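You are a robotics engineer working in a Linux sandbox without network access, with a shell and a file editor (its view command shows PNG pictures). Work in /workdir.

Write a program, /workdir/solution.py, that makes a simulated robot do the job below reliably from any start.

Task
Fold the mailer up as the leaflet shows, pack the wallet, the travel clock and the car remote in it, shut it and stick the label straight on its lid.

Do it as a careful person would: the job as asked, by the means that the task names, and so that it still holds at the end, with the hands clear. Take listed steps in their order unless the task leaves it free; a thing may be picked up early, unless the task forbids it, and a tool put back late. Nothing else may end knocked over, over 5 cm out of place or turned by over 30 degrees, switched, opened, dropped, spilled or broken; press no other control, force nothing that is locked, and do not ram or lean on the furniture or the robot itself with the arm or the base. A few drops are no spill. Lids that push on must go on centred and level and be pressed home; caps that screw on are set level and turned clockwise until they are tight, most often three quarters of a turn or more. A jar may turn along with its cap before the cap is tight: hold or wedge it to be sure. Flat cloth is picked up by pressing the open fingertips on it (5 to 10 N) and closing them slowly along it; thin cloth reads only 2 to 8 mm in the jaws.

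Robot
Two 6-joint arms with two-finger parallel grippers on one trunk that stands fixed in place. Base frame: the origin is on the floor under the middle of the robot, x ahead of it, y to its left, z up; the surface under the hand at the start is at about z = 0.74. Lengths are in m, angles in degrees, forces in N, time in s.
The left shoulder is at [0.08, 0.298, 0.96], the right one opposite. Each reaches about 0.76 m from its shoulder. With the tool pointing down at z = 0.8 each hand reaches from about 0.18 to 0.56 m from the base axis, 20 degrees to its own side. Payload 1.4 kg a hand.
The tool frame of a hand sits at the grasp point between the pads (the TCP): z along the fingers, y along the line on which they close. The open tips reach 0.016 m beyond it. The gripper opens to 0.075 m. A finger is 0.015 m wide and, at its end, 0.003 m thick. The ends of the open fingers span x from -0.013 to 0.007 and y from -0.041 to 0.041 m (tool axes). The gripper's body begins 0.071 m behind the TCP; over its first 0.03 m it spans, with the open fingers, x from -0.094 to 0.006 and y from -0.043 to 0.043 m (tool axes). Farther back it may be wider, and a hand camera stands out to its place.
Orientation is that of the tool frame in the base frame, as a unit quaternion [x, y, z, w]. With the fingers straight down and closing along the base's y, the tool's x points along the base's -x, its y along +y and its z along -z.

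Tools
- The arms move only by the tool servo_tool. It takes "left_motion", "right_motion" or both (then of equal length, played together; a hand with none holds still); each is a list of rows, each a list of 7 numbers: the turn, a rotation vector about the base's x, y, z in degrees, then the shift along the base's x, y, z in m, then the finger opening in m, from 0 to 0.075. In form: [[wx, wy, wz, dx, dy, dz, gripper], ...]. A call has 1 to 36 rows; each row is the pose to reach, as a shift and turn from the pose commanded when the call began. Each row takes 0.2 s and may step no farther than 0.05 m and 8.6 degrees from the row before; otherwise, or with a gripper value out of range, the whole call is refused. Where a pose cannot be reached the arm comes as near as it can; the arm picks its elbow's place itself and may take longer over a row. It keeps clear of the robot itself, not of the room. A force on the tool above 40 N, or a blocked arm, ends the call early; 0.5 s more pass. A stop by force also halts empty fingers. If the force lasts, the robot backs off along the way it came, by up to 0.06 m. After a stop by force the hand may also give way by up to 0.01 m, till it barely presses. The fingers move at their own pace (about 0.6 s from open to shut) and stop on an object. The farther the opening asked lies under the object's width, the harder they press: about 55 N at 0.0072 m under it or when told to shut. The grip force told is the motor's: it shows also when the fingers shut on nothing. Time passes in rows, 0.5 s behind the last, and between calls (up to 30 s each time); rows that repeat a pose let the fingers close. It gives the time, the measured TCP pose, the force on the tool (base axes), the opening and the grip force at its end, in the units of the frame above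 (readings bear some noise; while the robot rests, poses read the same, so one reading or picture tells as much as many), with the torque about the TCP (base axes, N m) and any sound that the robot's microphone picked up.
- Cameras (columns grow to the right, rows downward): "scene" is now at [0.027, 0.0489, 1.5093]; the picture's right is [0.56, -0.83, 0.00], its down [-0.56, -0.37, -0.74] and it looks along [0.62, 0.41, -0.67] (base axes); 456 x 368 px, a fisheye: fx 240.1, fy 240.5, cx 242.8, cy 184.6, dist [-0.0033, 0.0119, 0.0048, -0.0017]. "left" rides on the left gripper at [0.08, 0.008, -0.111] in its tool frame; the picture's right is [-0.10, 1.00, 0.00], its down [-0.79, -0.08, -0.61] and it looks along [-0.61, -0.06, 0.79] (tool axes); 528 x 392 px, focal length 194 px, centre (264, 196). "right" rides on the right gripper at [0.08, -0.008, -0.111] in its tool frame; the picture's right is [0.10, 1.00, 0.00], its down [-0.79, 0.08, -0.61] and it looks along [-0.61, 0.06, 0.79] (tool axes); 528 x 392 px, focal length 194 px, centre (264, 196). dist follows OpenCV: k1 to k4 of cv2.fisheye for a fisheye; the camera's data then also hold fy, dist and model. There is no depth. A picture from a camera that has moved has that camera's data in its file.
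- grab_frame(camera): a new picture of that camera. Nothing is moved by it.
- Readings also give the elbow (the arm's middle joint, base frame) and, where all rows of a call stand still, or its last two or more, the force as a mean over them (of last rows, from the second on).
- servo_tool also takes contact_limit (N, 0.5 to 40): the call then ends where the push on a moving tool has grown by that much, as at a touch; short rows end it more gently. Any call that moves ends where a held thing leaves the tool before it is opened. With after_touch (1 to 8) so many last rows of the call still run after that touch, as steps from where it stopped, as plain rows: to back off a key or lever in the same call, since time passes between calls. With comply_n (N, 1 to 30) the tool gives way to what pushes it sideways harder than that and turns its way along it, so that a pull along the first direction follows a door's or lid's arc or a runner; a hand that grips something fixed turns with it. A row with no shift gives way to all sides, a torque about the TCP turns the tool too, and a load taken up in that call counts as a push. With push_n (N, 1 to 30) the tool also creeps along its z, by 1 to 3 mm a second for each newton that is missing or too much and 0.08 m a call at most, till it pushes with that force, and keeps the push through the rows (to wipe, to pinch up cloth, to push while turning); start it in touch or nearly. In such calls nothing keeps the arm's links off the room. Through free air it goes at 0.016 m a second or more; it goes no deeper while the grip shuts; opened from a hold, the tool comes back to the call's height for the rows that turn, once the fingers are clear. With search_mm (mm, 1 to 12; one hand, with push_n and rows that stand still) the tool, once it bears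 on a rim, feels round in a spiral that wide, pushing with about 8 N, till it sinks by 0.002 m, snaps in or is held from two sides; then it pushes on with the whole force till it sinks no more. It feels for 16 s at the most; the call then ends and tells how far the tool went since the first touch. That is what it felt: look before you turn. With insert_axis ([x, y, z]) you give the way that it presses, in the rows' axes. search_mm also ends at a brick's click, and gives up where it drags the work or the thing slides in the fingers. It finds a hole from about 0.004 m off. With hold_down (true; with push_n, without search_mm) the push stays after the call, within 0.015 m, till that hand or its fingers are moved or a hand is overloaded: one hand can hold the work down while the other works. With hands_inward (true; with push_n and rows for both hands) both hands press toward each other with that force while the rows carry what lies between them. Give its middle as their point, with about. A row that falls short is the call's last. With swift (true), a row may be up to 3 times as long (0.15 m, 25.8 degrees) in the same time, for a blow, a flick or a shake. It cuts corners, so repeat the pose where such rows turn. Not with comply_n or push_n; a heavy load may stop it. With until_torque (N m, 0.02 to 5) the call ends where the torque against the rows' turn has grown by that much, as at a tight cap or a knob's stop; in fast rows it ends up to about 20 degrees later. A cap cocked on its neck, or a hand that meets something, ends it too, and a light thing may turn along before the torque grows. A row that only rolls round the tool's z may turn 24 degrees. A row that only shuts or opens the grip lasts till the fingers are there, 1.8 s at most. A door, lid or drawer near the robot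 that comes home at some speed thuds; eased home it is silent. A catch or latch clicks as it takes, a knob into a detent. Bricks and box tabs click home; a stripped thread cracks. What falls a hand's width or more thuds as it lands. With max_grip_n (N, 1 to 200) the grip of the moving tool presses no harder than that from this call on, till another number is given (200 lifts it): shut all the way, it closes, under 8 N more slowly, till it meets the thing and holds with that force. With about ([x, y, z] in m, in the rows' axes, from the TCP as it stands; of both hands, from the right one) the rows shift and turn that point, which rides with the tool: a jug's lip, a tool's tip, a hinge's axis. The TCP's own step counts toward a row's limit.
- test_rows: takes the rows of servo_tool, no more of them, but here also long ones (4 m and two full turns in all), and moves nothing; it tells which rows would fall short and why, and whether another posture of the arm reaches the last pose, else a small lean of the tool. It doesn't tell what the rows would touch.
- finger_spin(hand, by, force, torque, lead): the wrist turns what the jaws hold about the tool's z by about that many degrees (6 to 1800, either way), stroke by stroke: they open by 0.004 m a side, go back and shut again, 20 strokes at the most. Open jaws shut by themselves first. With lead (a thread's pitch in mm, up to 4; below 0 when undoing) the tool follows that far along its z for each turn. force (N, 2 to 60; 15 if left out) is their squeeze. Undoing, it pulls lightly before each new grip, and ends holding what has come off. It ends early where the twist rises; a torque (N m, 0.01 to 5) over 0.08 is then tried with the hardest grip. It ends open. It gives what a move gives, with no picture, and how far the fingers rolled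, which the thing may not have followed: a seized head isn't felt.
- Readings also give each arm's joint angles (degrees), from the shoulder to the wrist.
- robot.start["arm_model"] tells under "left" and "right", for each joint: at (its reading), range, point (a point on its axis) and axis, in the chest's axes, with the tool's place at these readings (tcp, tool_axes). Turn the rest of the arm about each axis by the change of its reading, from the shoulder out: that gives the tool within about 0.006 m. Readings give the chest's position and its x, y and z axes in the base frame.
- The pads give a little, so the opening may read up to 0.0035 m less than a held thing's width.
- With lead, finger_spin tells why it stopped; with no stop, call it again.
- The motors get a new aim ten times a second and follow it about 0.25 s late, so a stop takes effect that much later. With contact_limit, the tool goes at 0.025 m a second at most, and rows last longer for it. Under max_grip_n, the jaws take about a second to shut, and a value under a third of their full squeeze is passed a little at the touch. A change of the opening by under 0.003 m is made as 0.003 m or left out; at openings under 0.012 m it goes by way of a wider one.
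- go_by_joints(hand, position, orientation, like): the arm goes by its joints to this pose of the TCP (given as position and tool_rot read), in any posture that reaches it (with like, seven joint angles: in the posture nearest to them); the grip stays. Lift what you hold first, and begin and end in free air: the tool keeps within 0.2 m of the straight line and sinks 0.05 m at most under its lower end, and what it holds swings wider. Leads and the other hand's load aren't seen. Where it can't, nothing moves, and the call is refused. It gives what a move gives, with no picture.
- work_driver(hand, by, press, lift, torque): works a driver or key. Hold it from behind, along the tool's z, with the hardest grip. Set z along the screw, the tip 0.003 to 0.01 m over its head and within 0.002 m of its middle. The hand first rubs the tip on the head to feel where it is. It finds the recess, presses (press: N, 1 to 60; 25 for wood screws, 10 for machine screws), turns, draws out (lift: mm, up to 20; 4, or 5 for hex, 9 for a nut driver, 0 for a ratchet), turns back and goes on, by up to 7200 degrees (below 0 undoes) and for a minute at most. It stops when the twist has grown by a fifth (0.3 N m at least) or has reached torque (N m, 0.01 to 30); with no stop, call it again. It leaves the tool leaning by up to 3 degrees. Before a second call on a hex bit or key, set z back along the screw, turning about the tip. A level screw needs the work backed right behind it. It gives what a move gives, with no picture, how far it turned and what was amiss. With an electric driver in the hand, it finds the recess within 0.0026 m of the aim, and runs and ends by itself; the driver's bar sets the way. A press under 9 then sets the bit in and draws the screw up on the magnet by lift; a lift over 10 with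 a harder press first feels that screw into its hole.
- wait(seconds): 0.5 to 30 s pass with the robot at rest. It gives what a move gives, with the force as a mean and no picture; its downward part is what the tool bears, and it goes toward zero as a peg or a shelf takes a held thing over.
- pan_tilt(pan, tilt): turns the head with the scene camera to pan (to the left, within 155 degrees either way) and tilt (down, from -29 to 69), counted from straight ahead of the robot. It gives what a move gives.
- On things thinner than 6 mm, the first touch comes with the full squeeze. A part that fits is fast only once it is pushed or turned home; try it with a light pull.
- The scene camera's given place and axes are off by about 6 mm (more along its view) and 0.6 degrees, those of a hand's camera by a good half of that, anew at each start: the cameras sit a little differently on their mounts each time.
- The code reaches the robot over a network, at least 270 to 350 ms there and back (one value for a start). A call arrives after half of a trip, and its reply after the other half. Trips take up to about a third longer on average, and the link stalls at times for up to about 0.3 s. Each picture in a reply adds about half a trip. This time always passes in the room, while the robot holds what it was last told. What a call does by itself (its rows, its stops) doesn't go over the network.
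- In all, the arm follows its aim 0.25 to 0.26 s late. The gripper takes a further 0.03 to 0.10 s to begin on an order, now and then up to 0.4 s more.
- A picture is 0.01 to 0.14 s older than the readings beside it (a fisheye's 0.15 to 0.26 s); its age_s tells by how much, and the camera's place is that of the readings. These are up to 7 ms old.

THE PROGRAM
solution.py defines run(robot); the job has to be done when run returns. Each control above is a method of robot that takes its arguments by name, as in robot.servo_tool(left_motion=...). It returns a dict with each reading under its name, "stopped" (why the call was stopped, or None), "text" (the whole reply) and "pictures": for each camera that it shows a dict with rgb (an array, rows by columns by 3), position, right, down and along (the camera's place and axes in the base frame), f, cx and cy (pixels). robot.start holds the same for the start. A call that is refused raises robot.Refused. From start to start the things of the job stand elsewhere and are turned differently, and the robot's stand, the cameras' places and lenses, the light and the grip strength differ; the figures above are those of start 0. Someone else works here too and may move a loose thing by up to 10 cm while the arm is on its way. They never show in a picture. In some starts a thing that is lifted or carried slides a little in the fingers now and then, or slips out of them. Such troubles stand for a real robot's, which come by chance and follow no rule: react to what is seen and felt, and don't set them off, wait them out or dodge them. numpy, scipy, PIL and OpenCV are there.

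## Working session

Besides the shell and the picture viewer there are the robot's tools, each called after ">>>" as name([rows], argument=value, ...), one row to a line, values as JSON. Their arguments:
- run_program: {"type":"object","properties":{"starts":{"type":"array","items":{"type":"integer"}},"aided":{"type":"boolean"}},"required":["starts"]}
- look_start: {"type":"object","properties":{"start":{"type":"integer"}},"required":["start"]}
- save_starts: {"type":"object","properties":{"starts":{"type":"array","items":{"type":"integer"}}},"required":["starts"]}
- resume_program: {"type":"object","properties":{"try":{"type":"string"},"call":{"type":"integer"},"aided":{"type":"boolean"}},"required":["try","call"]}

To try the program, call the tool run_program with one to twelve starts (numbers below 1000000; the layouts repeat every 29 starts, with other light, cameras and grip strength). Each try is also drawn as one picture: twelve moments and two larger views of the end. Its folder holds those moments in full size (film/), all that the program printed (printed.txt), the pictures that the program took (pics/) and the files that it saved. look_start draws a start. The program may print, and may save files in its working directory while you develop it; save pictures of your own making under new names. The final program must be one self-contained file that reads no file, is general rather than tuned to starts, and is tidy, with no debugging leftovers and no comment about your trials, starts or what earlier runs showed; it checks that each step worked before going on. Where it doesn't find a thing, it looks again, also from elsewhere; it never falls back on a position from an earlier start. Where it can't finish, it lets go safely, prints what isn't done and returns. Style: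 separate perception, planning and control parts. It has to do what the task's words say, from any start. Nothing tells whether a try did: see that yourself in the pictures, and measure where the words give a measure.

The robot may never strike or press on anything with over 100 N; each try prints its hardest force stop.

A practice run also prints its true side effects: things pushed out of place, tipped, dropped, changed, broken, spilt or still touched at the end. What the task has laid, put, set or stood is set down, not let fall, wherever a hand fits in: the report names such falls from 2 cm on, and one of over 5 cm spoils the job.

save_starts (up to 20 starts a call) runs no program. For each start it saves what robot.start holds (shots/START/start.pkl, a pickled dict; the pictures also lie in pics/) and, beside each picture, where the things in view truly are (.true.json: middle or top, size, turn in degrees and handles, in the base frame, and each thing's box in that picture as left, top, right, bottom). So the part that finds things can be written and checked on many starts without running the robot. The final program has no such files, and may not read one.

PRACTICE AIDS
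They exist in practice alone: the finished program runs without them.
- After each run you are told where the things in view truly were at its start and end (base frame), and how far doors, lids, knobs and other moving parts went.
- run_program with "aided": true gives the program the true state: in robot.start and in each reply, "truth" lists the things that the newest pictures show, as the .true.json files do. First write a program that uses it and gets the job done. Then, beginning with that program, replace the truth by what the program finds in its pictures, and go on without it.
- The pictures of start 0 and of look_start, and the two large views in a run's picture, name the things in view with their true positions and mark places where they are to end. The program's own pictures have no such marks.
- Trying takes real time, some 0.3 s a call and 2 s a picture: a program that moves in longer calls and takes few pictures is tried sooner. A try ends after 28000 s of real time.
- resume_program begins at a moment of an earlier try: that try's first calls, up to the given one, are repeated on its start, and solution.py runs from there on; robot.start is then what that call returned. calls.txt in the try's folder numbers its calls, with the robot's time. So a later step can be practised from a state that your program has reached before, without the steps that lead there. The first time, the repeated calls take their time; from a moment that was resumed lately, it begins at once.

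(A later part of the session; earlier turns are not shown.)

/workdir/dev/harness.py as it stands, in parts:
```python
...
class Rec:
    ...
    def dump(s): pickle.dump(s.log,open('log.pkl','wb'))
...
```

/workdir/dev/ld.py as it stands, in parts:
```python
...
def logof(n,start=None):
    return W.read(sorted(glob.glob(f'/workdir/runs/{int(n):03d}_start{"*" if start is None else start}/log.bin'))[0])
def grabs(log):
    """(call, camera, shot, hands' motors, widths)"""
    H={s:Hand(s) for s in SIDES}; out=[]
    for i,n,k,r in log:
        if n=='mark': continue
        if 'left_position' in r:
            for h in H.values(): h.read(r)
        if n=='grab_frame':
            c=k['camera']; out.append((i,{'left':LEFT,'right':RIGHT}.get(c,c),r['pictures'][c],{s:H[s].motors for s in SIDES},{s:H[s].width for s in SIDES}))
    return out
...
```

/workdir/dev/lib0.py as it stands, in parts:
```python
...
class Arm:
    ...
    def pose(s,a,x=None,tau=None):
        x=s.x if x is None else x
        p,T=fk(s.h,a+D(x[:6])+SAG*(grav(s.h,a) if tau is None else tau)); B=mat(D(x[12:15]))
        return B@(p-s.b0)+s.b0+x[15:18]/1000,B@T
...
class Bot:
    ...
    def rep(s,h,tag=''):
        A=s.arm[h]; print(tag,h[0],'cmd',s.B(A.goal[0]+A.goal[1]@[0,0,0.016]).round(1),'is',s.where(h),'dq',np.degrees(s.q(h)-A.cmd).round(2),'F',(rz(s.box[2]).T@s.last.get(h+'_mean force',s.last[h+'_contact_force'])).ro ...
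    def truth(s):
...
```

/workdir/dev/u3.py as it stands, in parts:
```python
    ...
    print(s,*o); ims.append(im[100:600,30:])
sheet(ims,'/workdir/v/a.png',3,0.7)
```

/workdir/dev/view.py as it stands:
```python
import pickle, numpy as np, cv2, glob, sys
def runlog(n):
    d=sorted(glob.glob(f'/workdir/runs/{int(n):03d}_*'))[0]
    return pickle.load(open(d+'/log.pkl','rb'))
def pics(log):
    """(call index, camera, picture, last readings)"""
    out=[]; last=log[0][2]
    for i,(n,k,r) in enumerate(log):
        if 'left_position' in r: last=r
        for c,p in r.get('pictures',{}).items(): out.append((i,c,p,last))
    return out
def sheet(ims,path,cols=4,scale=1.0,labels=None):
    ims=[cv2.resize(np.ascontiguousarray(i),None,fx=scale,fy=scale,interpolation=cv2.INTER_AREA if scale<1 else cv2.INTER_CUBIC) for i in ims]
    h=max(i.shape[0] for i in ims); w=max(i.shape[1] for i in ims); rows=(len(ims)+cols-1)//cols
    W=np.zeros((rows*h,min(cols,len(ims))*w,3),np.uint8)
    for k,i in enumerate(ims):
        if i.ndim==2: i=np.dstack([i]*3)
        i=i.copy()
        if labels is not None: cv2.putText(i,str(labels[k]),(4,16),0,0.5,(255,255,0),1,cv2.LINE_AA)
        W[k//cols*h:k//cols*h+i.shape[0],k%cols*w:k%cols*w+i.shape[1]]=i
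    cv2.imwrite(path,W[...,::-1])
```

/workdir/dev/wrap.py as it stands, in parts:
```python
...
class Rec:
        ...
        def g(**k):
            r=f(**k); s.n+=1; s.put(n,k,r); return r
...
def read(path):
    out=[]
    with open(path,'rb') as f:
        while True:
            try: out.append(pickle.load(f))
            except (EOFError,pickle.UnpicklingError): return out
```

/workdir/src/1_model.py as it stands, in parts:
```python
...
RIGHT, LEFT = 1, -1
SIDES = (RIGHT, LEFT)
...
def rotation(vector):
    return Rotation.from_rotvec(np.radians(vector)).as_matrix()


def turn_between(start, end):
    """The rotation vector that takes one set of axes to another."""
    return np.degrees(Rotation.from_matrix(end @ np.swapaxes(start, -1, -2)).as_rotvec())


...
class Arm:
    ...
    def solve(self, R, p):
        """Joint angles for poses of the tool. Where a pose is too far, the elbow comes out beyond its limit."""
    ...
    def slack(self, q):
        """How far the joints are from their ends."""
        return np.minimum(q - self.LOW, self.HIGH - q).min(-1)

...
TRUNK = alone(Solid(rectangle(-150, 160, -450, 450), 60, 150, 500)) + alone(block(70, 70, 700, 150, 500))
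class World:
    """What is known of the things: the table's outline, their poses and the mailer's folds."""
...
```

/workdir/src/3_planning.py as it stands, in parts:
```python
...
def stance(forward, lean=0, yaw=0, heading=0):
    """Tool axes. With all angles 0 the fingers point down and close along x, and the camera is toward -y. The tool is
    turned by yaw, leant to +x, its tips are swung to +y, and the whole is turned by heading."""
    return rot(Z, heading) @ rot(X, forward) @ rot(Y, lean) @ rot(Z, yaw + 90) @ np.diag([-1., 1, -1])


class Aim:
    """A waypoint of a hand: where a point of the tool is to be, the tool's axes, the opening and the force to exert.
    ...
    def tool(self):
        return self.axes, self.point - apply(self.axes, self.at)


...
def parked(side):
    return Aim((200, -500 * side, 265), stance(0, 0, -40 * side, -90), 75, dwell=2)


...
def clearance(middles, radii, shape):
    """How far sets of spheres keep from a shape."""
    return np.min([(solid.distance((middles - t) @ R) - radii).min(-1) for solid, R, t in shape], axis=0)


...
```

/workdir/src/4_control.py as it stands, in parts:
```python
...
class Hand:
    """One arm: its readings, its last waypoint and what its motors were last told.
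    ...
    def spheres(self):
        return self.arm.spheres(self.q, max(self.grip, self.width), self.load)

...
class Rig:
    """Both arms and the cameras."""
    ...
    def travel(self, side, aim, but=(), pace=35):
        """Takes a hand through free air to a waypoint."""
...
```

>>> run_program(starts=[11,6,24,18], aided=true)

```text
start 11: the program ran to its end; ended at 91 s after 48 calls; force stops 0; side effects: none; picture: runs/097_start11/film.png
truly, at the start (base frame, m): mailer middle [0.388, 0.004, 0.741], turned -81.0 degrees; wallet middle [0.401, 0.49, 0.748], turned 153.0 degrees; mailer inside top [0.392, 0.005, 0.743], turned -81.0 degrees; travel clock middle [0.325, 0.33, 0.748], turned 50.0 degrees; car remote middle [0.535, -0.195, 0.748], turned 34.0 degrees; label middle [0.376, -0.354, 0.815], turned -106.0 degrees; mailer left inner wall middle [0.355, 0.213, 0.741], turned to -0.0 degrees (shut 90.0, open 0.0); mailer left wall top middle [0.361, 0.175, 0.741], turned to -0.0 degrees (shut 90.0, open 0.0); mailer left outer wall middle [0.367, 0.137, 0.741], turned to -0.0 degrees (shut 90.0, open 0.0); label feeder middle [0.422, -0.367, 0.777], turned -106.0 degrees; mailer left back ear middle [0.451, 0.133, 0.741], turned to 0.0 degrees (shut 90.0, open 0.0); mailer left front ear middle [0.288, 0.107, 0.741], turned to -0.0 degrees (shut 90.0, open 0.0); mailer left lid wing middle [0.534, 0.142, 0.741], turned to 0.0 degrees (shut 90.0, open 0.0); mailer back wall middle [0.471, 0.018, 0.741], turned to -0.0 degrees (shut 90.0, open 0.0); mailer front wall middle [0.305, -0.009, 0.741], turned to 0.0 degrees (shut 90.0, open 0.0); mailer lid middle [0.553, 0.031, 0.741], turned to -0.0 degrees (shut 90.0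, open 0.0)
truly, at the end (base frame, m): mailer middle [0.388, 0.004, 0.741], turned -81.0 degrees; mailer inside top [0.392, 0.005, 0.743], turned -81.0 degrees; travel clock middle [0.325, 0.33, 0.748], turned 50.0 degrees; car remote middle [0.535, -0.195, 0.748], turned 34.0 degrees; label middle [0.376, -0.354, 0.815], turned -106.0 degrees; mailer left inner wall middle [0.355, 0.213, 0.741], turned to -0.0 degrees (shut 90.0, open 0.0); mailer left wall top middle [0.361, 0.175, 0.741], turned to -0.0 degrees (shut 90.0, open 0.0); mailer left front ear middle [0.288, 0.107, 0.741], turned to -0.0 degrees (shut 90.0, open 0.0); mailer left outer wall middle [0.367, 0.137, 0.741], turned to -0.0 degrees (shut 90.0, open 0.0); mailer left back ear middle [0.451, 0.133, 0.741], turned to 0.0 degrees (shut 90.0, open 0.0); mailer front wall middle [0.305, -0.009, 0.741], turned to 0.0 degrees (shut 90.0, open 0.0); label feeder middle [0.422, -0.367, 0.777], turned -106.0 degrees; mailer left lid wing middle [0.534, 0.142, 0.741], turned to 0.0 degrees (shut 90.0, open 0.0); mailer back wall middle [0.471, 0.018, 0.741], turned to -0.0 degrees (shut 90.0, open 0.0); mailer lid middle [0.553, 0.031, 0.741], turned to -0.0 degrees (shut 90.0, open 0.0); mailer right front ear middle [0.324, -0.124, 0.741], turned to -0.0 degrees (shut 90.0, open 0.0)
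truly, parts that move: mailer left inner wall turns from 90 (shut) to 0 (open) degrees: -0 at the start, -0 to -0 on the way, -0 at the end; mailer left wall top turns from 90 (shut) to 0 (open) degrees: -0 at the start, -0 to -0 on the way, -0 at the end; mailer left outer wall turns from 90 (shut) to 0 (open) degrees: -0 at the start, -0 to -0 on the way, -0 at the end; mailer left back ear turns from 90 (shut) to 0 (open) degrees: 0 at the start, 0 to 0 on the way, 0 at the end; mailer left front ear turns from 90 (shut) to 0 (open) degrees: -0 at the start, -0 to -0 on the way, -0 at the end; mailer left lid wing turns from 90 (shut) to 0 (open) degrees: 0 at the start, 0 to 0 on the way, 0 at the end; mailer back wall turns from 90 (shut) to 0 (open) degrees: -0 at the start, -0 to -0 on the way, -0 at the end; mailer front wall turns from 90 (shut) to 0 (open) degrees: 0 at the start, 0 to 0 on the way, 0 at the end
FAIL measure the arms: Trouble('left hand out of reach, approached as far as the arm can') 91

start 6: the program ran to its end; ended at 94 s after 51 calls; force stops 0; side effects: none; picture: runs/097_start6/film.png
truly, at the start (base frame, m): mailer middle [0.422, 0.165, 0.741], turned 79.0 degrees; wallet middle [0.366, 0.442, 0.748], turned -65.0 degrees; mailer inside top [0.418, 0.166, 0.743], turned 79.0 degrees; travel clock middle [0.527, 0.546, 0.748], turned 0.0 degrees; car remote middle [0.346, -0.231, 0.748], turned -124.0 degrees; label middle [0.58, -0.202, 0.815], turned -108.0 degrees; mailer right back ear middle [0.364, 0.296, 0.741], turned to 0.0 degrees (shut 90.0, open 0.0); mailer right outer wall middle [0.448, 0.296, 0.741], turned to -0.0 degrees (shut 90.0, open 0.0); mailer right wall top middle [0.456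, 0.334, 0.741], turned to -0.0 degrees (shut 90.0, open 0.0); mailer left back ear middle [0.318, 0.067, 0.741], turned to 0.0 degrees (shut 90.0, open 0.0); mailer right lid wing middle [0.281, 0.308, 0.741], turned to 0.0 degrees (shut 90.0, open 0.0); mailer left inner wall middle [0.38, -0.042, 0.741], turned to -0.0 degrees (shut 90.0, open 0.0); mailer left wall top middle [0.388, -0.005, 0.741], turned to -0.0 degrees (shut 90.0, open 0.0); mailer left lid wing middle [0.237, 0.087, 0.741], turned to 0.0 degrees (shut 90.0, open 0.0); mailer right inner wall middle [0.463, 0.372, 0.741], turned to -0.0 degrees (shut 90.0, open 0.0); mailer left outer wall middle [0.395, 0.034, 0.741], turned to -0.0 degrees (shut 90.0, open 0.0)
truly, at the end (base frame, m): mailer middle [0.422, 0.165, 0.741], turned 79.0 degrees; wallet middle [0.366, 0.442, 0.748], turned -65.0 degrees; mailer inside top [0.418, 0.166, 0.743], turned 79.0 degrees; travel clock middle [0.527, 0.546, 0.748], turned 0.0 degrees; car remote middle [0.346, -0.231, 0.748], turned -124.0 degrees; label middle [0.58, -0.202, 0.815], turned -108.0 degrees; mailer tuck flap middle [0.18, 0.214, 0.741], turned to -0.0 degrees (shut 90.0, open 0.0); mailer lid middle [0.258, 0.198, 0.741], turned to -0.0 degrees (shut 90.0, open 0.0); mailer right lid wing middle [0.281, 0.308, 0.741], turned to 0.0 degrees (shut 90.0, open 0.0); mailer left lid wing middle [0.237, 0.087, 0.741], turned to 0.0 degrees (shut 90.0, open 0.0); mailer back wall middle [0.339, 0.182, 0.741], turned to -0.0 degrees (shut 90.0, open 0.0); mailer right back ear middle [0.364, 0.296, 0.741], turned to 0.0 degrees (shut 90.0, open 0.0); mailer left back ear middle [0.318, 0.067, 0.741], turned to 0.0 degrees (shut 90.0, open 0.0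); mailer right outer wall middle [0.448, 0.296, 0.741], turned to -0.0 degrees (shut 90.0, open 0.0); mailer left outer wall middle [0.395, 0.034, 0.741], turned to -0.0 degrees (shut 90.0, open 0.0); mailer left wall top middle [0.388, -0.005, 0.741], turned to -0.0 degrees (shut 90.0, open 0.0)
truly, parts that move: mailer right back ear turns from 90 (shut) to 0 (open) degrees: 0 at the start, 0 to 0 on the way, 0 at the end; mailer right outer wall turns from 90 (shut) to 0 (open) degrees: -0 at the start, -0 to -0 on the way, -0 at the end; mailer right wall top turns from 90 (shut) to 0 (open) degrees: -0 at the start, -0 to -0 on the way, -0 at the end; mailer left back ear turns from 90 (shut) to 0 (open) degrees: 0 at the start, 0 to 0 on the way, 0 at the end; mailer right lid wing turns from 90 (shut) to 0 (open) degrees: 0 at the start, 0 to 0 on the way, 0 at the end; mailer left inner wall turns from 90 (shut) to 0 (open) degrees: -0 at the start, -0 to -0 on the way, -0 at the end; mailer left wall top turns from 90 (shut) to 0 (open) degrees: -0 at the start, -0 to -0 on the way, -0 at the end; mailer left lid wing turns from 90 (shut) to 0 (open) degrees: 0 at the start, 0 to 0 on the way, 0 at the end
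FAIL measure the arms: Trouble('left hand out of reach, approached as far as the arm can') 94

start 24: the program ran to its end; ended at 548 s after 195 calls; force stops 0; side effects: none; picture: runs/097_start24/film.png
truly, at the start (base frame, m): mailer middle [0.374, 0.117, 0.741], turned -120.0 degrees; wallet middle [0.507, 0.495, 0.748], turned 130.0 degrees; mailer inside top [0.377, 0.115, 0.743], turned -120.0 degrees; travel clock middle [0.589, 0.369, 0.748], turned 86.0 degrees; car remote middle [0.569, -0.093, 0.751], turned 52.0 degrees; label middle [0.609, -0.213, 0.815], turned -125.0 degrees; mailer left front ear middle [0.361, 0.259, 0.742], turned to -0.0 degrees (shut 90.0, open 0.0); mailer front wall middle [0.301, 0.159, 0.741], turned to -0.0 degrees (shut 90.0, open 0.0); mailer left outer wall middle [0.441, 0.233, 0.741], turned to -0.0 degrees (shut 90.0, open 0.0); mailer left wall top middle [0.461, 0.266, 0.741], turned to -0.0 degrees (shut 90.0, open 0.0); mailer left inner wall middle [0.48, 0.299, 0.741], turned to -0.0 degrees (shut 90.0, open 0.0); mailer right front ear middle [0.243, 0.058, 0.741], turned to -0.0 degrees (shut 90.0, open 0.0); mailer left back ear middle [0.504, 0.176, 0.741], turned to 0.0 degrees (shut 90.0, open 0.0); mailer back wall middle [0.447, 0.074, 0.741], turned to -0.0 degrees (shut 90.0, open 0.0); mailer right outer wall middle [0.306, 0.001, 0.741], turned to 0.0 degrees (shut 90.0, open 0.0); mailer right wall top middle [0.286, -0.032, 0.741], turned to -0.0 degrees (shut 90.0, open 0.0)
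truly, at the end (base frame, m): mailer middle [0.386, 0.033, 0.765], turned -78.0 degrees; wallet middle [0.507, 0.495, 0.748], turned 130.0 degrees; mailer inside top [0.39, 0.034, 0.765], turned -78.0 degrees; travel clock middle [0.589, 0.369, 0.748], turned 86.0 degrees; car remote middle [0.473, -0.293, 0.748], turned 30.0 degrees; label middle [0.609, -0.213, 0.815], turned -125.0 degrees; mailer left inner wall middle [0.361, 0.227, 0.792], turned to 54.8 degrees (shut 90.0, open 0.0); mailer left wall top middle [0.352, 0.202, 0.766], turned to 1.3 degrees (shut 90.0, open 0.0)
truly, parts that move: mailer left front ear turns from 90 (shut) to 0 (open) degrees: -0 at the start, -0 to 0.4 on the way, 0.3 at the end; mailer front wall turns from 90 (shut) to 0 (open) degrees: -0 at the start, -0 to 35.2 on the way, 35.2 at the end; mailer left outer wall turns from 90 (shut) to 0 (open) degrees: -0 at the start, -4.1 to 7.9 on the way, 0.9 at the end; mailer left wall top turns from 90 (shut) to 0 (open) degrees: -0 at the start, -0 to 14.7 on the way, 1.3 at the end; mailer left inner wall turns from 90 (shut) to 0 (open) degrees: -0 at the start, -0 to 94.7 on the way, 54.8 at the end; mailer right front ear turns from 90 (shut) to 0 (open) degrees: -0 at the start, -0 to 0.5 on the way, 0.5 at the end; mailer left back ear turns from 90 (shut) to 0 (open) degrees: 0 at the start, -1.5 to 1.2 on the way, 1.2 at the end; mailer back wall turns from 90 (shut) to 0 (open) degrees: -0 at the start, -0 to 28.1 on the way, 28.1 at the end
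FAIL raise the long walls: Trouble('the back panel does not stay folded') 547

start 18: the program ran to its end; ended at 77 s after 44 calls; force stops 0; side effects: none; picture: runs/097_start18/film.png
truly, at the start (base frame, m): mailer middle [0.213, 0.166, 0.741], turned -82.0 degrees; wallet middle [0.336, 0.557, 0.748], turned -147.0 degrees; mailer inside top [0.217, 0.167, 0.743], turned -82.0 degrees; travel clock middle [0.358, 0.432, 0.748], turned 148.0 degrees; car remote middle [0.237, -0.195, 0.748], turned 115.0 degrees; label middle [0.378, -0.28, 0.815], turned -89.0 degrees; label feeder middle [0.426, -0.28, 0.777], turned -89.0 degrees; mailer left back ear middle [0.279, 0.293, 0.741], turned to 0.0 degrees (shut 90.0, open 0.0); mailer left outer wall middle [0.194, 0.299, 0.741], turned to -0.0 degrees (shut 90.0, open 0.0); mailer left wall top middle [0.189, 0.338, 0.741], turned to -0.0 degrees (shut 90.0, open 0.0); mailer left lid wing middle [0.362, 0.302, 0.741], turned to 0.0 degrees (shut 90.0, open 0.0); mailer back wall middle [0.297, 0.178, 0.741], turned to -0.0 degrees (shut 90.0, open 0.0); mailer left inner wall middle [0.183, 0.375, 0.741], turned to -0.0 degrees (shut 90.0, open 0.0); mailer lid middle [0.379, 0.19, 0.741], turned to -0.0 degrees (shut 90.0, open 0.0); mailer front wall middle [0.13, 0.155, 0.741], turned to -0.0 degrees (shut 90.0, open 0.0); mailer tuck flap middle [0.457, 0.201, 0.741], turned to -0.0 degrees (shut 90.0, open 0.0)
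truly, at the end (base frame, m): mailer middle [0.213, 0.166, 0.741], turned -82.0 degrees; wallet middle [0.336, 0.557, 0.748], turned -147.0 degrees; mailer inside top [0.217, 0.167, 0.743], turned -82.0 degrees; travel clock middle [0.358, 0.432, 0.748], turned 148.0 degrees; car remote middle [0.237, -0.195, 0.748], turned 115.0 degrees; label middle [0.378, -0.28, 0.815], turned -89.0 degrees; mailer left inner wall middle [0.183, 0.375, 0.741], turned to -0.0 degrees (shut 90.0, open 0.0); mailer left outer wall middle [0.194, 0.299, 0.741], turned to -0.0 degrees (shut 90.0, open 0.0); mailer left back ear middle [0.279, 0.293, 0.741], turned to 0.0 degrees (shut 90.0, open 0.0); mailer left lid wing middle [0.362, 0.302, 0.741], turned to 0.0 degrees (shut 90.0, open 0.0); label feeder middle [0.426, -0.28, 0.777], turned -89.0 degrees; mailer back wall middle [0.297, 0.178, 0.741], turned to -0.0 degrees (shut 90.0, open 0.0)
truly, parts that move: mailer left back ear turns from 90 (shut) to 0 (open) degrees: 0 at the start, 0 to 0 on the way, 0 at the end; mailer left outer wall turns from 90 (shut) to 0 (open) degrees: -0 at the start, -0 to -0 on the way, -0 at the end; mailer left wall top turns from 90 (shut) to 0 (open) degrees: -0 at the start, -0 to -0 on the way, -0 at the end; mailer left lid wing turns from 90 (shut) to 0 (open) degrees: 0 at the start, 0 to 0 on the way, 0 at the end; mailer back wall turns from 90 (shut) to 0 (open) degrees: -0 at the start, -0 to -0 on the way, -0 at the end; mailer left inner wall turns from 90 (shut) to 0 (open) degrees: -0 at the start, -0 to -0 on the way, -0 at the end; mailer lid turns from 90 (shut) to 0 (open) degrees: -0 at the start, -0 to -0 on the way, -0 at the end; mailer front wall turns from 90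 (shut) to 0 (open) degrees: -0 at the start, -0 to -0 on the way, -0 at the end
FAIL measure the arms: Trouble('left hand out of reach, approached as far as the arm can') 77
```

```bash
cd /workdir; cut -c1-330 runs/097_start24/dev.txt; for s in 11 6 18; do cut -c1-200 runs/097_start$s/dev.txt | head -5; done; cd dev; python - <<'EOF'
from ld import *
for s in (11,6,18):
    L=logof(97,s); H={k:Hand(k) for k in SIDES}
    for i,n,k,r in L:
        if n=='mark' or 'left_position' not in r: continue
        if any('out of reach' in a for a in r):
            h=H[LEFT]; m=np.array(k['left_motion']); R=rotation(m[:,:3])@h.pose[0]; p=h.pose[1]+1000*m[:,3:6]; print(s,i,[ (a,r[a]) for a in r if 'reach' in a]); print(h.nominal.solve(R,p)[::3].round(),p[::3].round()); h.read(r); print(h.motors,h.pose[1],H[RIGHT].pose[1]); break
        for h in H.values(): h.read(r)
EOF
```

```text
  2     2 == 0 find the things
  7    11 == 1 measure the arms
 66   129 cal [0.2 1.3 0.6 1.  0.6 1.  1.3 0.8 0.8 0.8 0.7 0.6 0.5 0.9 0.3 1.7 1.8 0.1] [-0.1  0.1 -0.1  3.8  2.3 -1.4 -0.4 -0.1 -0.  -0.1  0.   2.6 -0.2 -1.1 -0.   6.5 -0.8 -5.4 -0.1 -0.  -0.1 -0.8  2.   2.9  0.1  0.2  0.  -1.4 -2.4  1.6  0.2 -0.6 -0.  -2.1 -2.4 -0.4 -0.1 -0.1  0.6 -4.7  5.7 -6.5] 3
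 66   129 gauge [-3.  -6.7 -1.1]
 66   129 == 2 lay the blank straight
 66   129 > put_aside remote
 67   129 > raking remote
 73   157 close remote False scene err [2.7 0.4 4.9] err [2.7 0.4 4.9]
 77   170 close remote False scene err [ 2.9 -0.8 -2. ] err [ 2.9 -0.8 -2. ]
 81   182 close remote True scene err [ 3.1 -0.1  3.6] err [4.9 2.1 1.8]
 82   188 > carry remote 1 [ 475. -297.    6.] w 33.3
 86   200 > drag_stroke [ 371.  110. -121.] [410.  35. -90.]
 94   224 look [] [ 399.   61. -103.] moved [-11.  26. -13.]  | err [ 0.8  0.  -0. ]  sh 0.88 0.1s 
 94   224 > drag_stroke [ 400.   61. -103.] [410.  35. -90.]
102   240 look [] [407.  50. -98.] moved [-3. 15. -8.]  | err [ 0.3  0.3 -0.1]  sh 0.90 0.1s 
102   240 places {'prise': (410, 35, -90), 'tilt': (410, 35, -90), 'walls': (410, 35, -90), 'right': (410, 35, -90), 'left': (410, 35, -90), 'pack': (410, 35, -90), 'shut': (410, 35, -90)}
102   240 == 3 raise the inner walls
107   246 look [] [407.  50. -98.] moved [-0. -0.  0.]  | err [-0.5  0.5 -0.2]  sh 0.92 0.1s 
118   283 look ['right inner'] [407.  50. -98.] moved [ 1. -0.  0.] ri=47 | err [ 0.3  0.2 -0.1]  sh 0.90 0.1s 
129   320 look ['left inner'] [407.  50. -98.] moved [-0. -0.  0.] li=46 ri=47 | err [ 0.1 -0.3 -0.1]  sh 0.90 0.1s 
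129   320 == 4 raise the long walls
140   359 look ['front'] [409.  49. -99.] moved [ 2. -1. -1.] li=47 ri=47 | err [-0.6  0.   0.8]  sh 0.90 0.1s 
152   401 look ['back'] [344.  40. -81.] moved [-65.  -9.  17.] li=46 ri=50 | err [-2.7  0.1 -0.1] li=15 ri=8 sh 0.65 0.3s 
165   448 look ['back'] [378.  37. -94.] moved [-32.   2.  -4.] li=49 ri=50 | err [-5.4  0.2  0.5] li=10 ri=10 sh 0.60 0.5s LOST
177   490 look ['back'] [354.  33. -91.] moved [-24.  -5.   3.] li=47 ri=50 | err [-4.5 -0.   0.4] li=11 ri=9 sh 0.61 0.1s 
190   535 look ['back'] [381.  26. -79.] moved [-29.  -9.  11.] li=55 ri=48 | err [-6.2 -0.6 -0.2] li=-9 ri=7 sh 0.59 0.5s LOST
190   535 FAIL raise the long walls: Trouble('the back panel does not stay folded') 
190   535 > back_off
193   535 end li=55 ri=48
195   547 END FAIL raise the long walls: Trouble('the back panel does not stay folded')
  2     2 == 0 find the things
  7    11 == 1 measure the arms
 46    87    NOTE left hand out of reach, approached as far as the arm can row 14 (row 14: the arm would meet the robot's body; short by 0.007 m and 2.0 degrees)
 46    87 FAIL measure the arms: Trouble('left hand out of reach, approached as far as the arm can') 
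 46    87 > back_off
  2     2 == 0 find the things
  7    14 == 1 measure the arms
 49    89    NOTE left hand out of reach, approached as far as the arm can row 7 (row 7: the arm would meet the robot's body; short by 0.017 m and 5.0 degrees)
 49    89 FAIL measure the arms: Trouble('left hand out of reach, approached as far as the arm can') 
 49    89 > back_off
  2     2 == 0 find the things
  7    11 == 1 measure the arms
 37    64    NOTE left hand out of reach, approached as far as the arm can row 10 (row 10: the arm would meet the robot's body; short by 0.007 m and 2.0 degrees)
 37    64 FAIL measure the arms: Trouble('left hand out of reach, approached as far as the arm can') 
 37    64 > back_off
11 46 [('left hand out of reach, approached as far as the arm can', "row 14 (row 14: the arm would meet the robot's body; short by 0.007 m and 2.0 degrees)")]
[[ -7.  51.  72.  69.  49. -52.]
 [ -3.  36.  95.  70.  57. -46.]
 [  2.  29. 105.  67.  57. -40.]
 [ 15.  13. 122.  60.  56. -26.]
 [ 28.  -3. 139.  52.  54. -11.]
 [ 35. -11. 147.  49.  53.  -3.]] [[443. 107. 156.]
 [371. 124. 199.]
 [349. 153. 209.]
 [309. 214. 211.]
 [261. 251. 193.]
 [237. 261. 176.]]
[ 31.49  -5.64 142.64  51.01  53.79  -6.18] [249.3 255.4 183.9] [ 197.5 -507.8  284.1]
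6 49 [('left hand out of reach, approached as far as the arm can', "row 7 (row 7: the arm would meet the robot's body; short by 0.017 m and 5.0 degrees)")]
[[-54. -31. 158.  14. -20.  51.]
 [-74. -41. 153.  46. -32.  23.]
 [-82. -45. 150.  57. -36.   9.]
 [-92. -51. 143.  73. -42. -14.]
 [-92. -51. 143.  73. -42. -14.]] [[268. 166. 158.]
 [196. 197. 175.]
 [178. 209. 195.]
 [159. 224. 229.]
 [159. 224. 229.]]
[-78.62 -42.7  152.28  51.64 -34.17  17.09] [185.2 205.  181.4] [ 207.3 -504.2  280.8]
18 37 [('left hand out of reach, approached as far as the arm can', "row 10 (row 10: the arm would meet the robot's body; short by 0.007 m and 2.0 degrees)")]
[[-43.  21.  86.  77.  -0.  31.]
 [-61.   3. 103.  75. -11.  16.]
 [-78. -15. 119.  73. -22.   1.]
 [-96. -33. 135.  71. -34. -15.]
 [-99. -36. 138.  71. -35. -17.]] [[302. 107. 213.]
 [216. 113. 240.]
 [158. 146. 244.]
 [131. 181. 226.]
 [130. 186. 221.]]
[-92.63 -30.55 133.67  70.55 -31.74 -11.82] [134.2 177.  226.6] [ 198.8 -490.8  281.6]
```

```bash
cd /workdir/dev; python - <<'EOF'
from ld import *
L=logof(97,24)
for i,n,k,r in L:
    if n=='grab_frame' and i in range(137,141): print(i,k,len(r.get('truth',[])),[t['name'].replace('mailer ','') for t in r.get('truth',[])])
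H={k:Hand(k) for k in SIDES}
for i,n,k,r in L:
    if n=='mark' or 'left_position' not in r: continue
    for h in H.values(): h.read(r)
    if 86<=i<=100: print(i,n,{a:len(b) for a,b in k.items() if 'motion' in a},*[(h.pose[1].round(),np.round(r[h.name+'_contact_force'])) for h in H.values()])
G=[g for g in grabs(L) if g[0] in (92,93,94,138,139,140,150,151,152,73,77,81)]
sheet([g[2]['rgb'] for g in G],'/workdir/v/a.png',4,0.9,[g[0] for g in G])
EOF
grep -n "def tr\|def retrue" -A6 lib*.py | head -40
```

```text
138 {'camera': 'scene'} 16 ['mailer', 'wallet', 'inside', 'travel clock', 'car remote', 'label', 'left inner wall', 'right inner wall', 'left wall top', 'right wall top', 'left outer wall', 'right outer wall', 'left front ear', 'right front ear', 'left back ear', 'right back ear']
139 {'camera': 'right'} 16 ['mailer', 'wallet', 'inside', 'travel clock', 'car remote', 'label', 'left inner wall', 'right inner wall', 'left wall top', 'right wall top', 'left outer wall', 'right outer wall', 'left front ear', 'right front ear', 'left back ear', 'right back ear']
140 {'camera': 'left'} 16 ['mailer', 'wallet', 'inside', 'travel clock', 'car remote', 'label', 'left inner wall', 'right inner wall', 'left wall top', 'right wall top', 'left outer wall', 'right outer wall', 'left front ear', 'right front ear', 'left back ear', 'right back ear']
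87 servo_tool {'right_motion': 24} (array([378.,  28.,  69.]), array([-2., -1.,  0.])) (array([199., 503., 283.]), array([ 0.,  0., -2.]))
88 servo_tool {'left_motion': 17} (array([378.,  28.,  69.]), array([-2., -0.,  1.])) (array([419., 179.,  54.]), array([-1.,  0., -0.]))
89 servo_tool {'right_motion': 31, 'left_motion': 31} (array([466., -32.,  68.]), array([ 1.,  1., -2.])) (array([424., 126.,  56.]), array([-5.,  1.,  0.]))
90 servo_tool {'right_motion': 9} (array([ 435., -168.,  186.]), array([ 2., -0.,  0.])) (array([423., 125.,  57.]), array([-1., -0., -1.]))
91 servo_tool {'left_motion': 9} (array([ 435., -168.,  186.]), array([ 1., -0.,  0.])) (array([428., 252., 182.]), array([-0., -0., -0.]))
95 servo_tool {'right_motion': 7} (array([424., -17.,  68.]), array([-0., -0.,  0.])) (array([428., 252., 182.]), array([ 0.,  0., -0.]))
96 servo_tool {'left_motion': 7} (array([424., -17.,  68.]), array([-0., -0., -0.])) (array([442., 143.,  54.]), array([ 2., -0., -0.]))
97 servo_tool {'right_motion': 20, 'left_motion': 20} (array([455., -34.,  68.]), array([ 3.,  2., -3.])) (array([437., 128.,  56.]), array([ 2., -0., -1.]))
98 servo_tool {'right_motion': 9} (array([ 435., -168.,  190.]), array([ 0.,  0., -0.])) (array([437., 128.,  56.]), array([ 0.,  0., -1.]))
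99 servo_tool {'left_motion': 9} (array([ 435., -168.,  190.]), array([-1.,  0., -0.])) (array([426., 252., 179.]), array([-0., -0., -2.]))
lib0.py:128:    def truth(s):
lib0.py-129-        print('  truth',' '.join(''.join(w[0] for w in t['name'].split()[1:])+'=%.0f'%t['now'] for t in s.last.get('truth',[]) if abs(t.get('now',0))>0.6),[(t['centre'],t['yaw'],t['tilt']) for t in s.last.get('truth',[]) if t['name']=='mailer'])
--
lib2.py:34:    def retrue(s):
lib2.py-35-        for t in s.last.get('truth',[]):
lib2.py-36-            if t['name']=='mailer': s.box=np.array([*t['centre'][:2],D(t['yaw'])])
--
lib3.py:19:    def tr(s,name='mailer'):
lib3.py-20-        for t in s.last.get('truth',[]):
lib3.py-21-            if t['name']==name: return t
lib3.py-22-    def play(s,paths,hold=1,**kw):
lib3.py-23-        if DRY[0] is None: return super().play(paths,hold,**kw)
lib3.py-24-        S=geo.Scene([*s.box[:2],np.degrees(s.box[2])]); n=max(map(len,paths.values()))
lib3.py-25-        def put(k,v): s.worst[k]=min(s.worst.get(k,(1e9,)),v)
--
lib3.py:49:    def retrue(s):
lib3.py-50-        if DRY[0] is None: super().retrue()
--
lib5.py:102:def trim(b,h,wp,axes=(0,1,2),n=3,tol=2,fmax=12,gain=0.8):
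lib5.py-103-    """corrects the force that goes with the waypoint till the point is there"""
lib5.py-104-    wp=list(wp); A=b.arm[h]; M=rz(b.box[2])[:,list(axes)]
lib5.py-105-    for i in range(n if DRY[0] is None else 0):
lib5.py-106-        e=M.T@(wp[0]+wp[1]@wp[4]-actual(b,h))
lib5.py-107-        if np.linalg.norm(e)<tol/1000: break
lib5.py-108-        t,T,P,Ax=chain(h,A.des); J=np.cross(Ax,t+T@wp[4]-P)@M; C=J.T@(J*(1/STIFF+SAG)[:,None])
```

View /workdir/v/a.png

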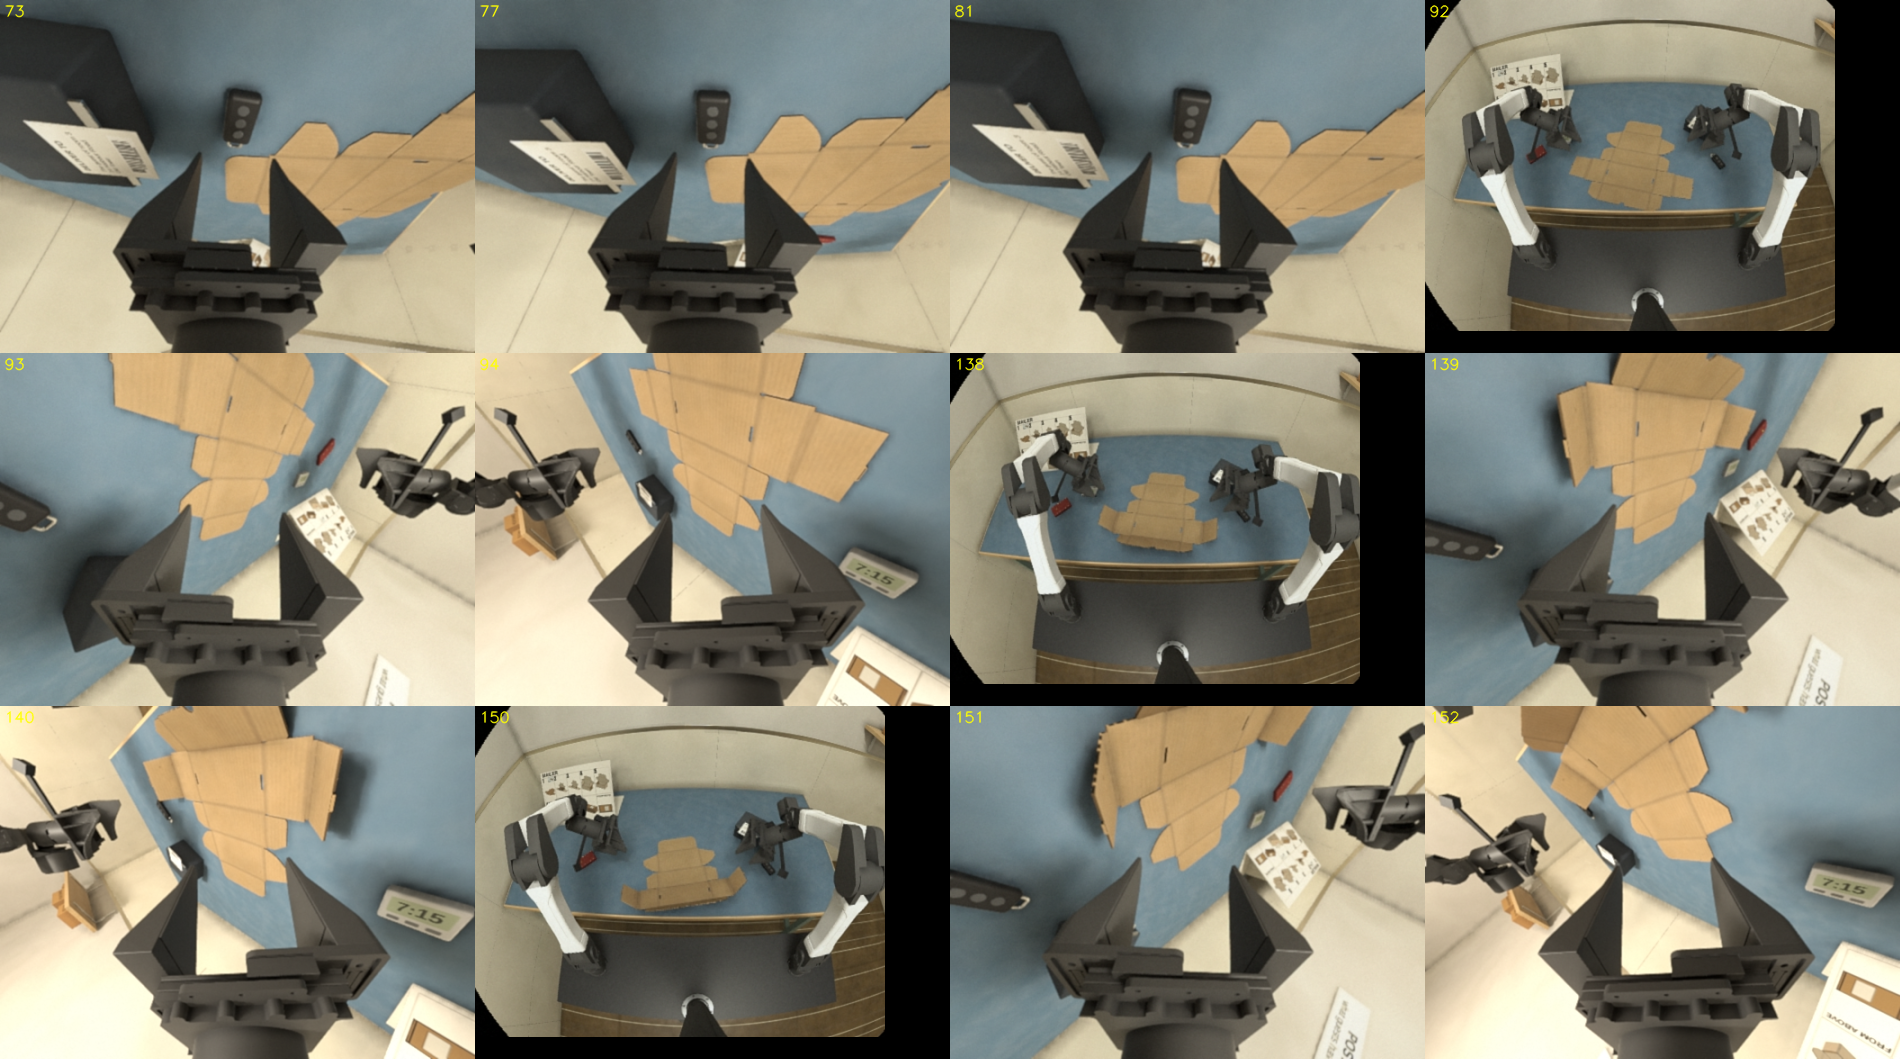

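View /workdir/runs/097_start24/film.png

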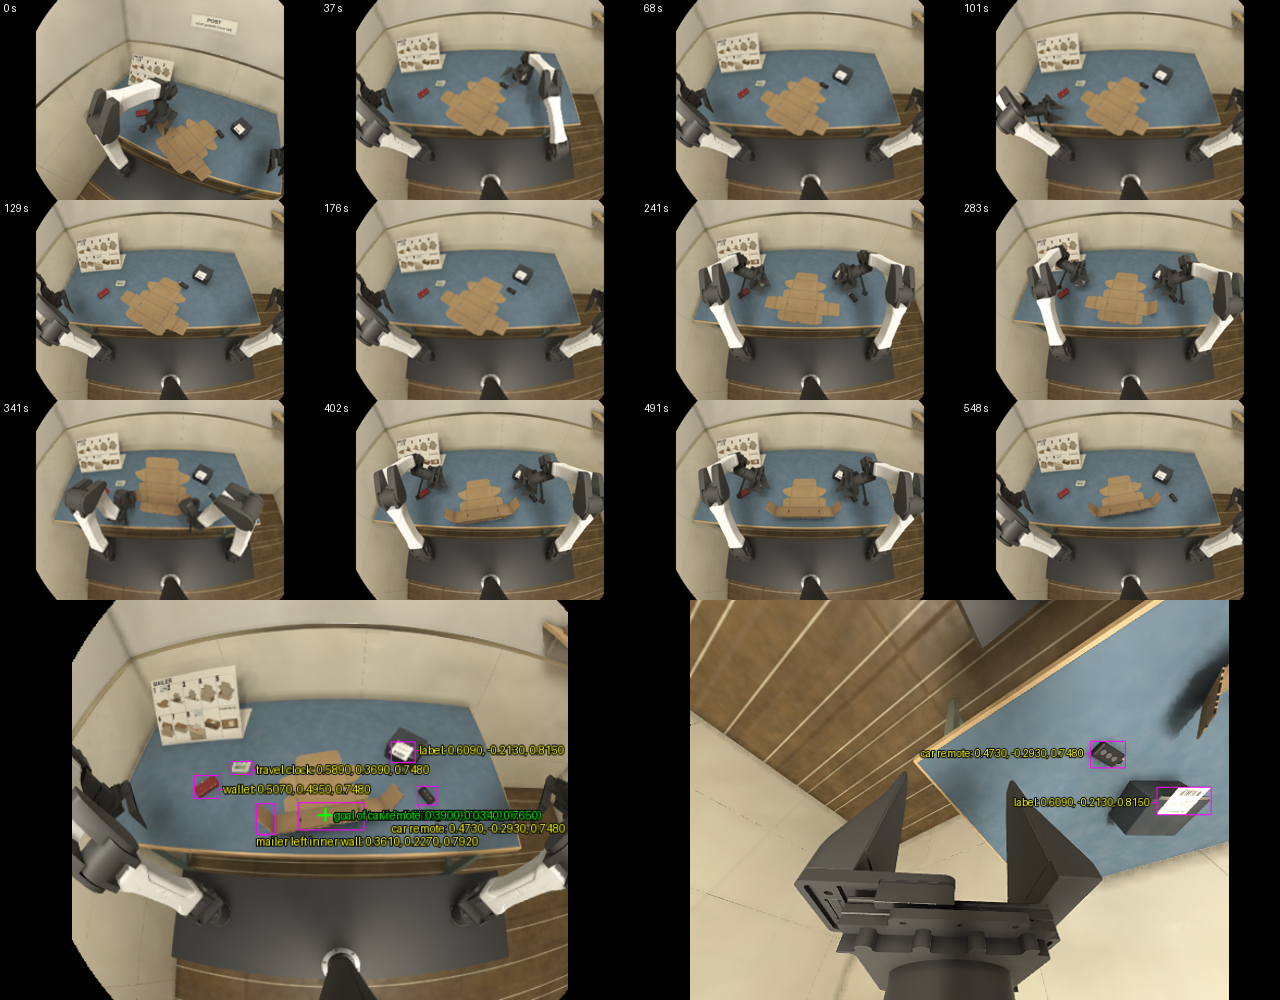

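```bash
cd /workdir; cat > solution.py <<'EOF'
import sys; sys.path.insert(0,'/workdir/dev')
from ld import *
def run(robot):
    w=World(); rig=Rig(robot,w)
    rig.travel(RIGHT,parked(RIGHT)); h=rig.hands[LEFT]; rig.travel(LEFT,Aim((380,250,220),stance(0,0,0,-90),75))
    R0,p0=h.nominal.tool(h.sent); rnd=np.random.default_rng(0); out=[]
    n=6000
    ax=stance(rnd.uniform(-30,70,n),rnd.uniform(-60,30,n),rnd.uniform(-120,120,n),-90); P=rnd.uniform((130,-100,0),(400,600,300),(n,3))
    q=h.nominal.solve(ax,P); ok=h.nominal.slack(q)>3; ax,P,q=ax[ok],P[ok],q[ok]
    M,r=h.nominal.spheres(q,75); d=np.minimum(clearance(M,r,TRUNK),(np.linalg.norm(M[:,19:,:2]-[60,300],axis=-1)-r[19:]-50).min(1))
    idx=np.flatnonzero((d>-15)&(d<70))[:420]; print(len(idx))
    for i in idx:
        t=robot.test_rows(left_motion=[[*map(float,turn_between(R0,ax[i])),*map(float,(P[i]-p0)/1000),0.075]])
        out.append((q[i],t['text']))
    pickle.dump(out,open('probe.pkl','wb'))
    for t in list({o[1][:60]:o[1] for o in out}.values())[:3]: print(t[:300])
EOF
```

```text
(no output)
```

>>> run_program(starts=[11])

```text
start 11: the program ran to its end; ended at 138 s after 424 calls; force stops 0; side effects: none; picture: runs/098_start11/film.png
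truly, at the start (base frame, m): mailer middle [0.388, 0.004, 0.741], turned -81.0 degrees; wallet middle [0.401, 0.49, 0.748], turned 153.0 degrees; mailer inside top [0.392, 0.005, 0.743], turned -81.0 degrees; travel clock middle [0.325, 0.33, 0.748], turned 50.0 degrees; car remote middle [0.535, -0.195, 0.748], turned 34.0 degrees; label middle [0.376, -0.354, 0.815], turned -106.0 degrees; mailer left inner wall middle [0.355, 0.213, 0.741], turned to -0.0 degrees (shut 90.0, open 0.0); mailer left wall top middle [0.361, 0.175, 0.741], turned to -0.0 degrees (shut 90.0, open 0.0); mailer left outer wall middle [0.367, 0.137, 0.741], turned to -0.0 degrees (shut 90.0, open 0.0); label feeder middle [0.422, -0.367, 0.777], turned -106.0 degrees; mailer left back ear middle [0.451, 0.133, 0.741], turned to 0.0 degrees (shut 90.0, open 0.0); mailer left front ear middle [0.288, 0.107, 0.741], turned to -0.0 degrees (shut 90.0, open 0.0); mailer left lid wing middle [0.534, 0.142, 0.741], turned to 0.0 degrees (shut 90.0, open 0.0); mailer back wall middle [0.471, 0.018, 0.741], turned to -0.0 degrees (shut 90.0, open 0.0); mailer front wall middle [0.305, -0.009, 0.741], turned to 0.0 degrees (shut 90.0, open 0.0); mailer lid middle [0.553, 0.031, 0.741], turned to -0.0 degrees (shut 90.0, open 0.0)
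truly, at the end (base frame, m): mailer middle [0.388, 0.004, 0.741], turned -81.0 degrees; wallet middle [0.401, 0.49, 0.748], turned 153.0 degrees; mailer inside top [0.392, 0.005, 0.743], turned -81.0 degrees; travel clock middle [0.325, 0.33, 0.748], turned 50.0 degrees; car remote middle [0.535, -0.195, 0.748], turned 34.0 degrees; label middle [0.376, -0.354, 0.815], turned -106.0 degrees; mailer left inner wall middle [0.355, 0.213, 0.741], turned to -0.0 degrees (shut 90.0, open 0.0); mailer left wall top middle [0.361, 0.175, 0.741], turned to -0.0 degrees (shut 90.0, open 0.0); mailer left outer wall middle [0.367, 0.137, 0.741], turned to -0.0 degrees (shut 90.0, open 0.0); mailer left back ear middle [0.451, 0.133, 0.741], turned to 0.0 degrees (shut 90.0, open 0.0); mailer left front ear middle [0.288, 0.107, 0.741], turned to -0.0 degrees (shut 90.0, open 0.0); mailer left lid wing middle [0.534, 0.142, 0.741], turned to 0.0 degrees (shut 90.0, open 0.0); mailer back wall middle [0.471, 0.018, 0.741], turned to -0.0 degrees (shut 90.0, open 0.0); label feeder middle [0.422, -0.367, 0.777], turned -106.0 degrees; mailer front wall middle [0.305, -0.009, 0.741], turned to 0.0 degrees (shut 90.0, open 0.0); mailer lid middle [0.553, 0.031, 0.741], turned to -0.0 degrees (shut 90.0, open 0.0)
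truly, parts that move: mailer left inner wall turns from 90 (shut) to 0 (open) degrees: -0 at the start, -0 to -0 on the way, -0 at the end; mailer left wall top turns from 90 (shut) to 0 (open) degrees: -0 at the start, -0 to -0 on the way, -0 at the end; mailer left outer wall turns from 90 (shut) to 0 (open) degrees: -0 at the start, -0 to -0 on the way, -0 at the end; mailer left back ear turns from 90 (shut) to 0 (open) degrees: 0 at the start, 0 to 0 on the way, 0 at the end; mailer left front ear turns from 90 (shut) to 0 (open) degrees: -0 at the start, -0 to -0 on the way, -0 at the end; mailer left lid wing turns from 90 (shut) to 0 (open) degrees: 0 at the start, 0 to 0 on the way, 0 at the end; mailer back wall turns from 90 (shut) to 0 (open) degrees: -0 at the start, -0 to -0 on the way, -0 at the end; mailer front wall turns from 90 (shut) to 0 (open) degrees: 0 at the start, 0 to 0 on the way, 0 at the end
420
every row is in reach
left hand would fall short: row 1 (row 1: the arm would meet the robot's body; short by 0.004 m and 1.0 degrees; no clear posture reaches the last pose from here; it does with the tool turned by [3.0, 9.0, -12.0] degrees about the base axes)
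left hand would fall short: row 1 (row 1: joint 4 at its end (1 is at the shoulder); short by 0.096 m and 41.0 degrees; another posture of the arm reaches the last pose)
```

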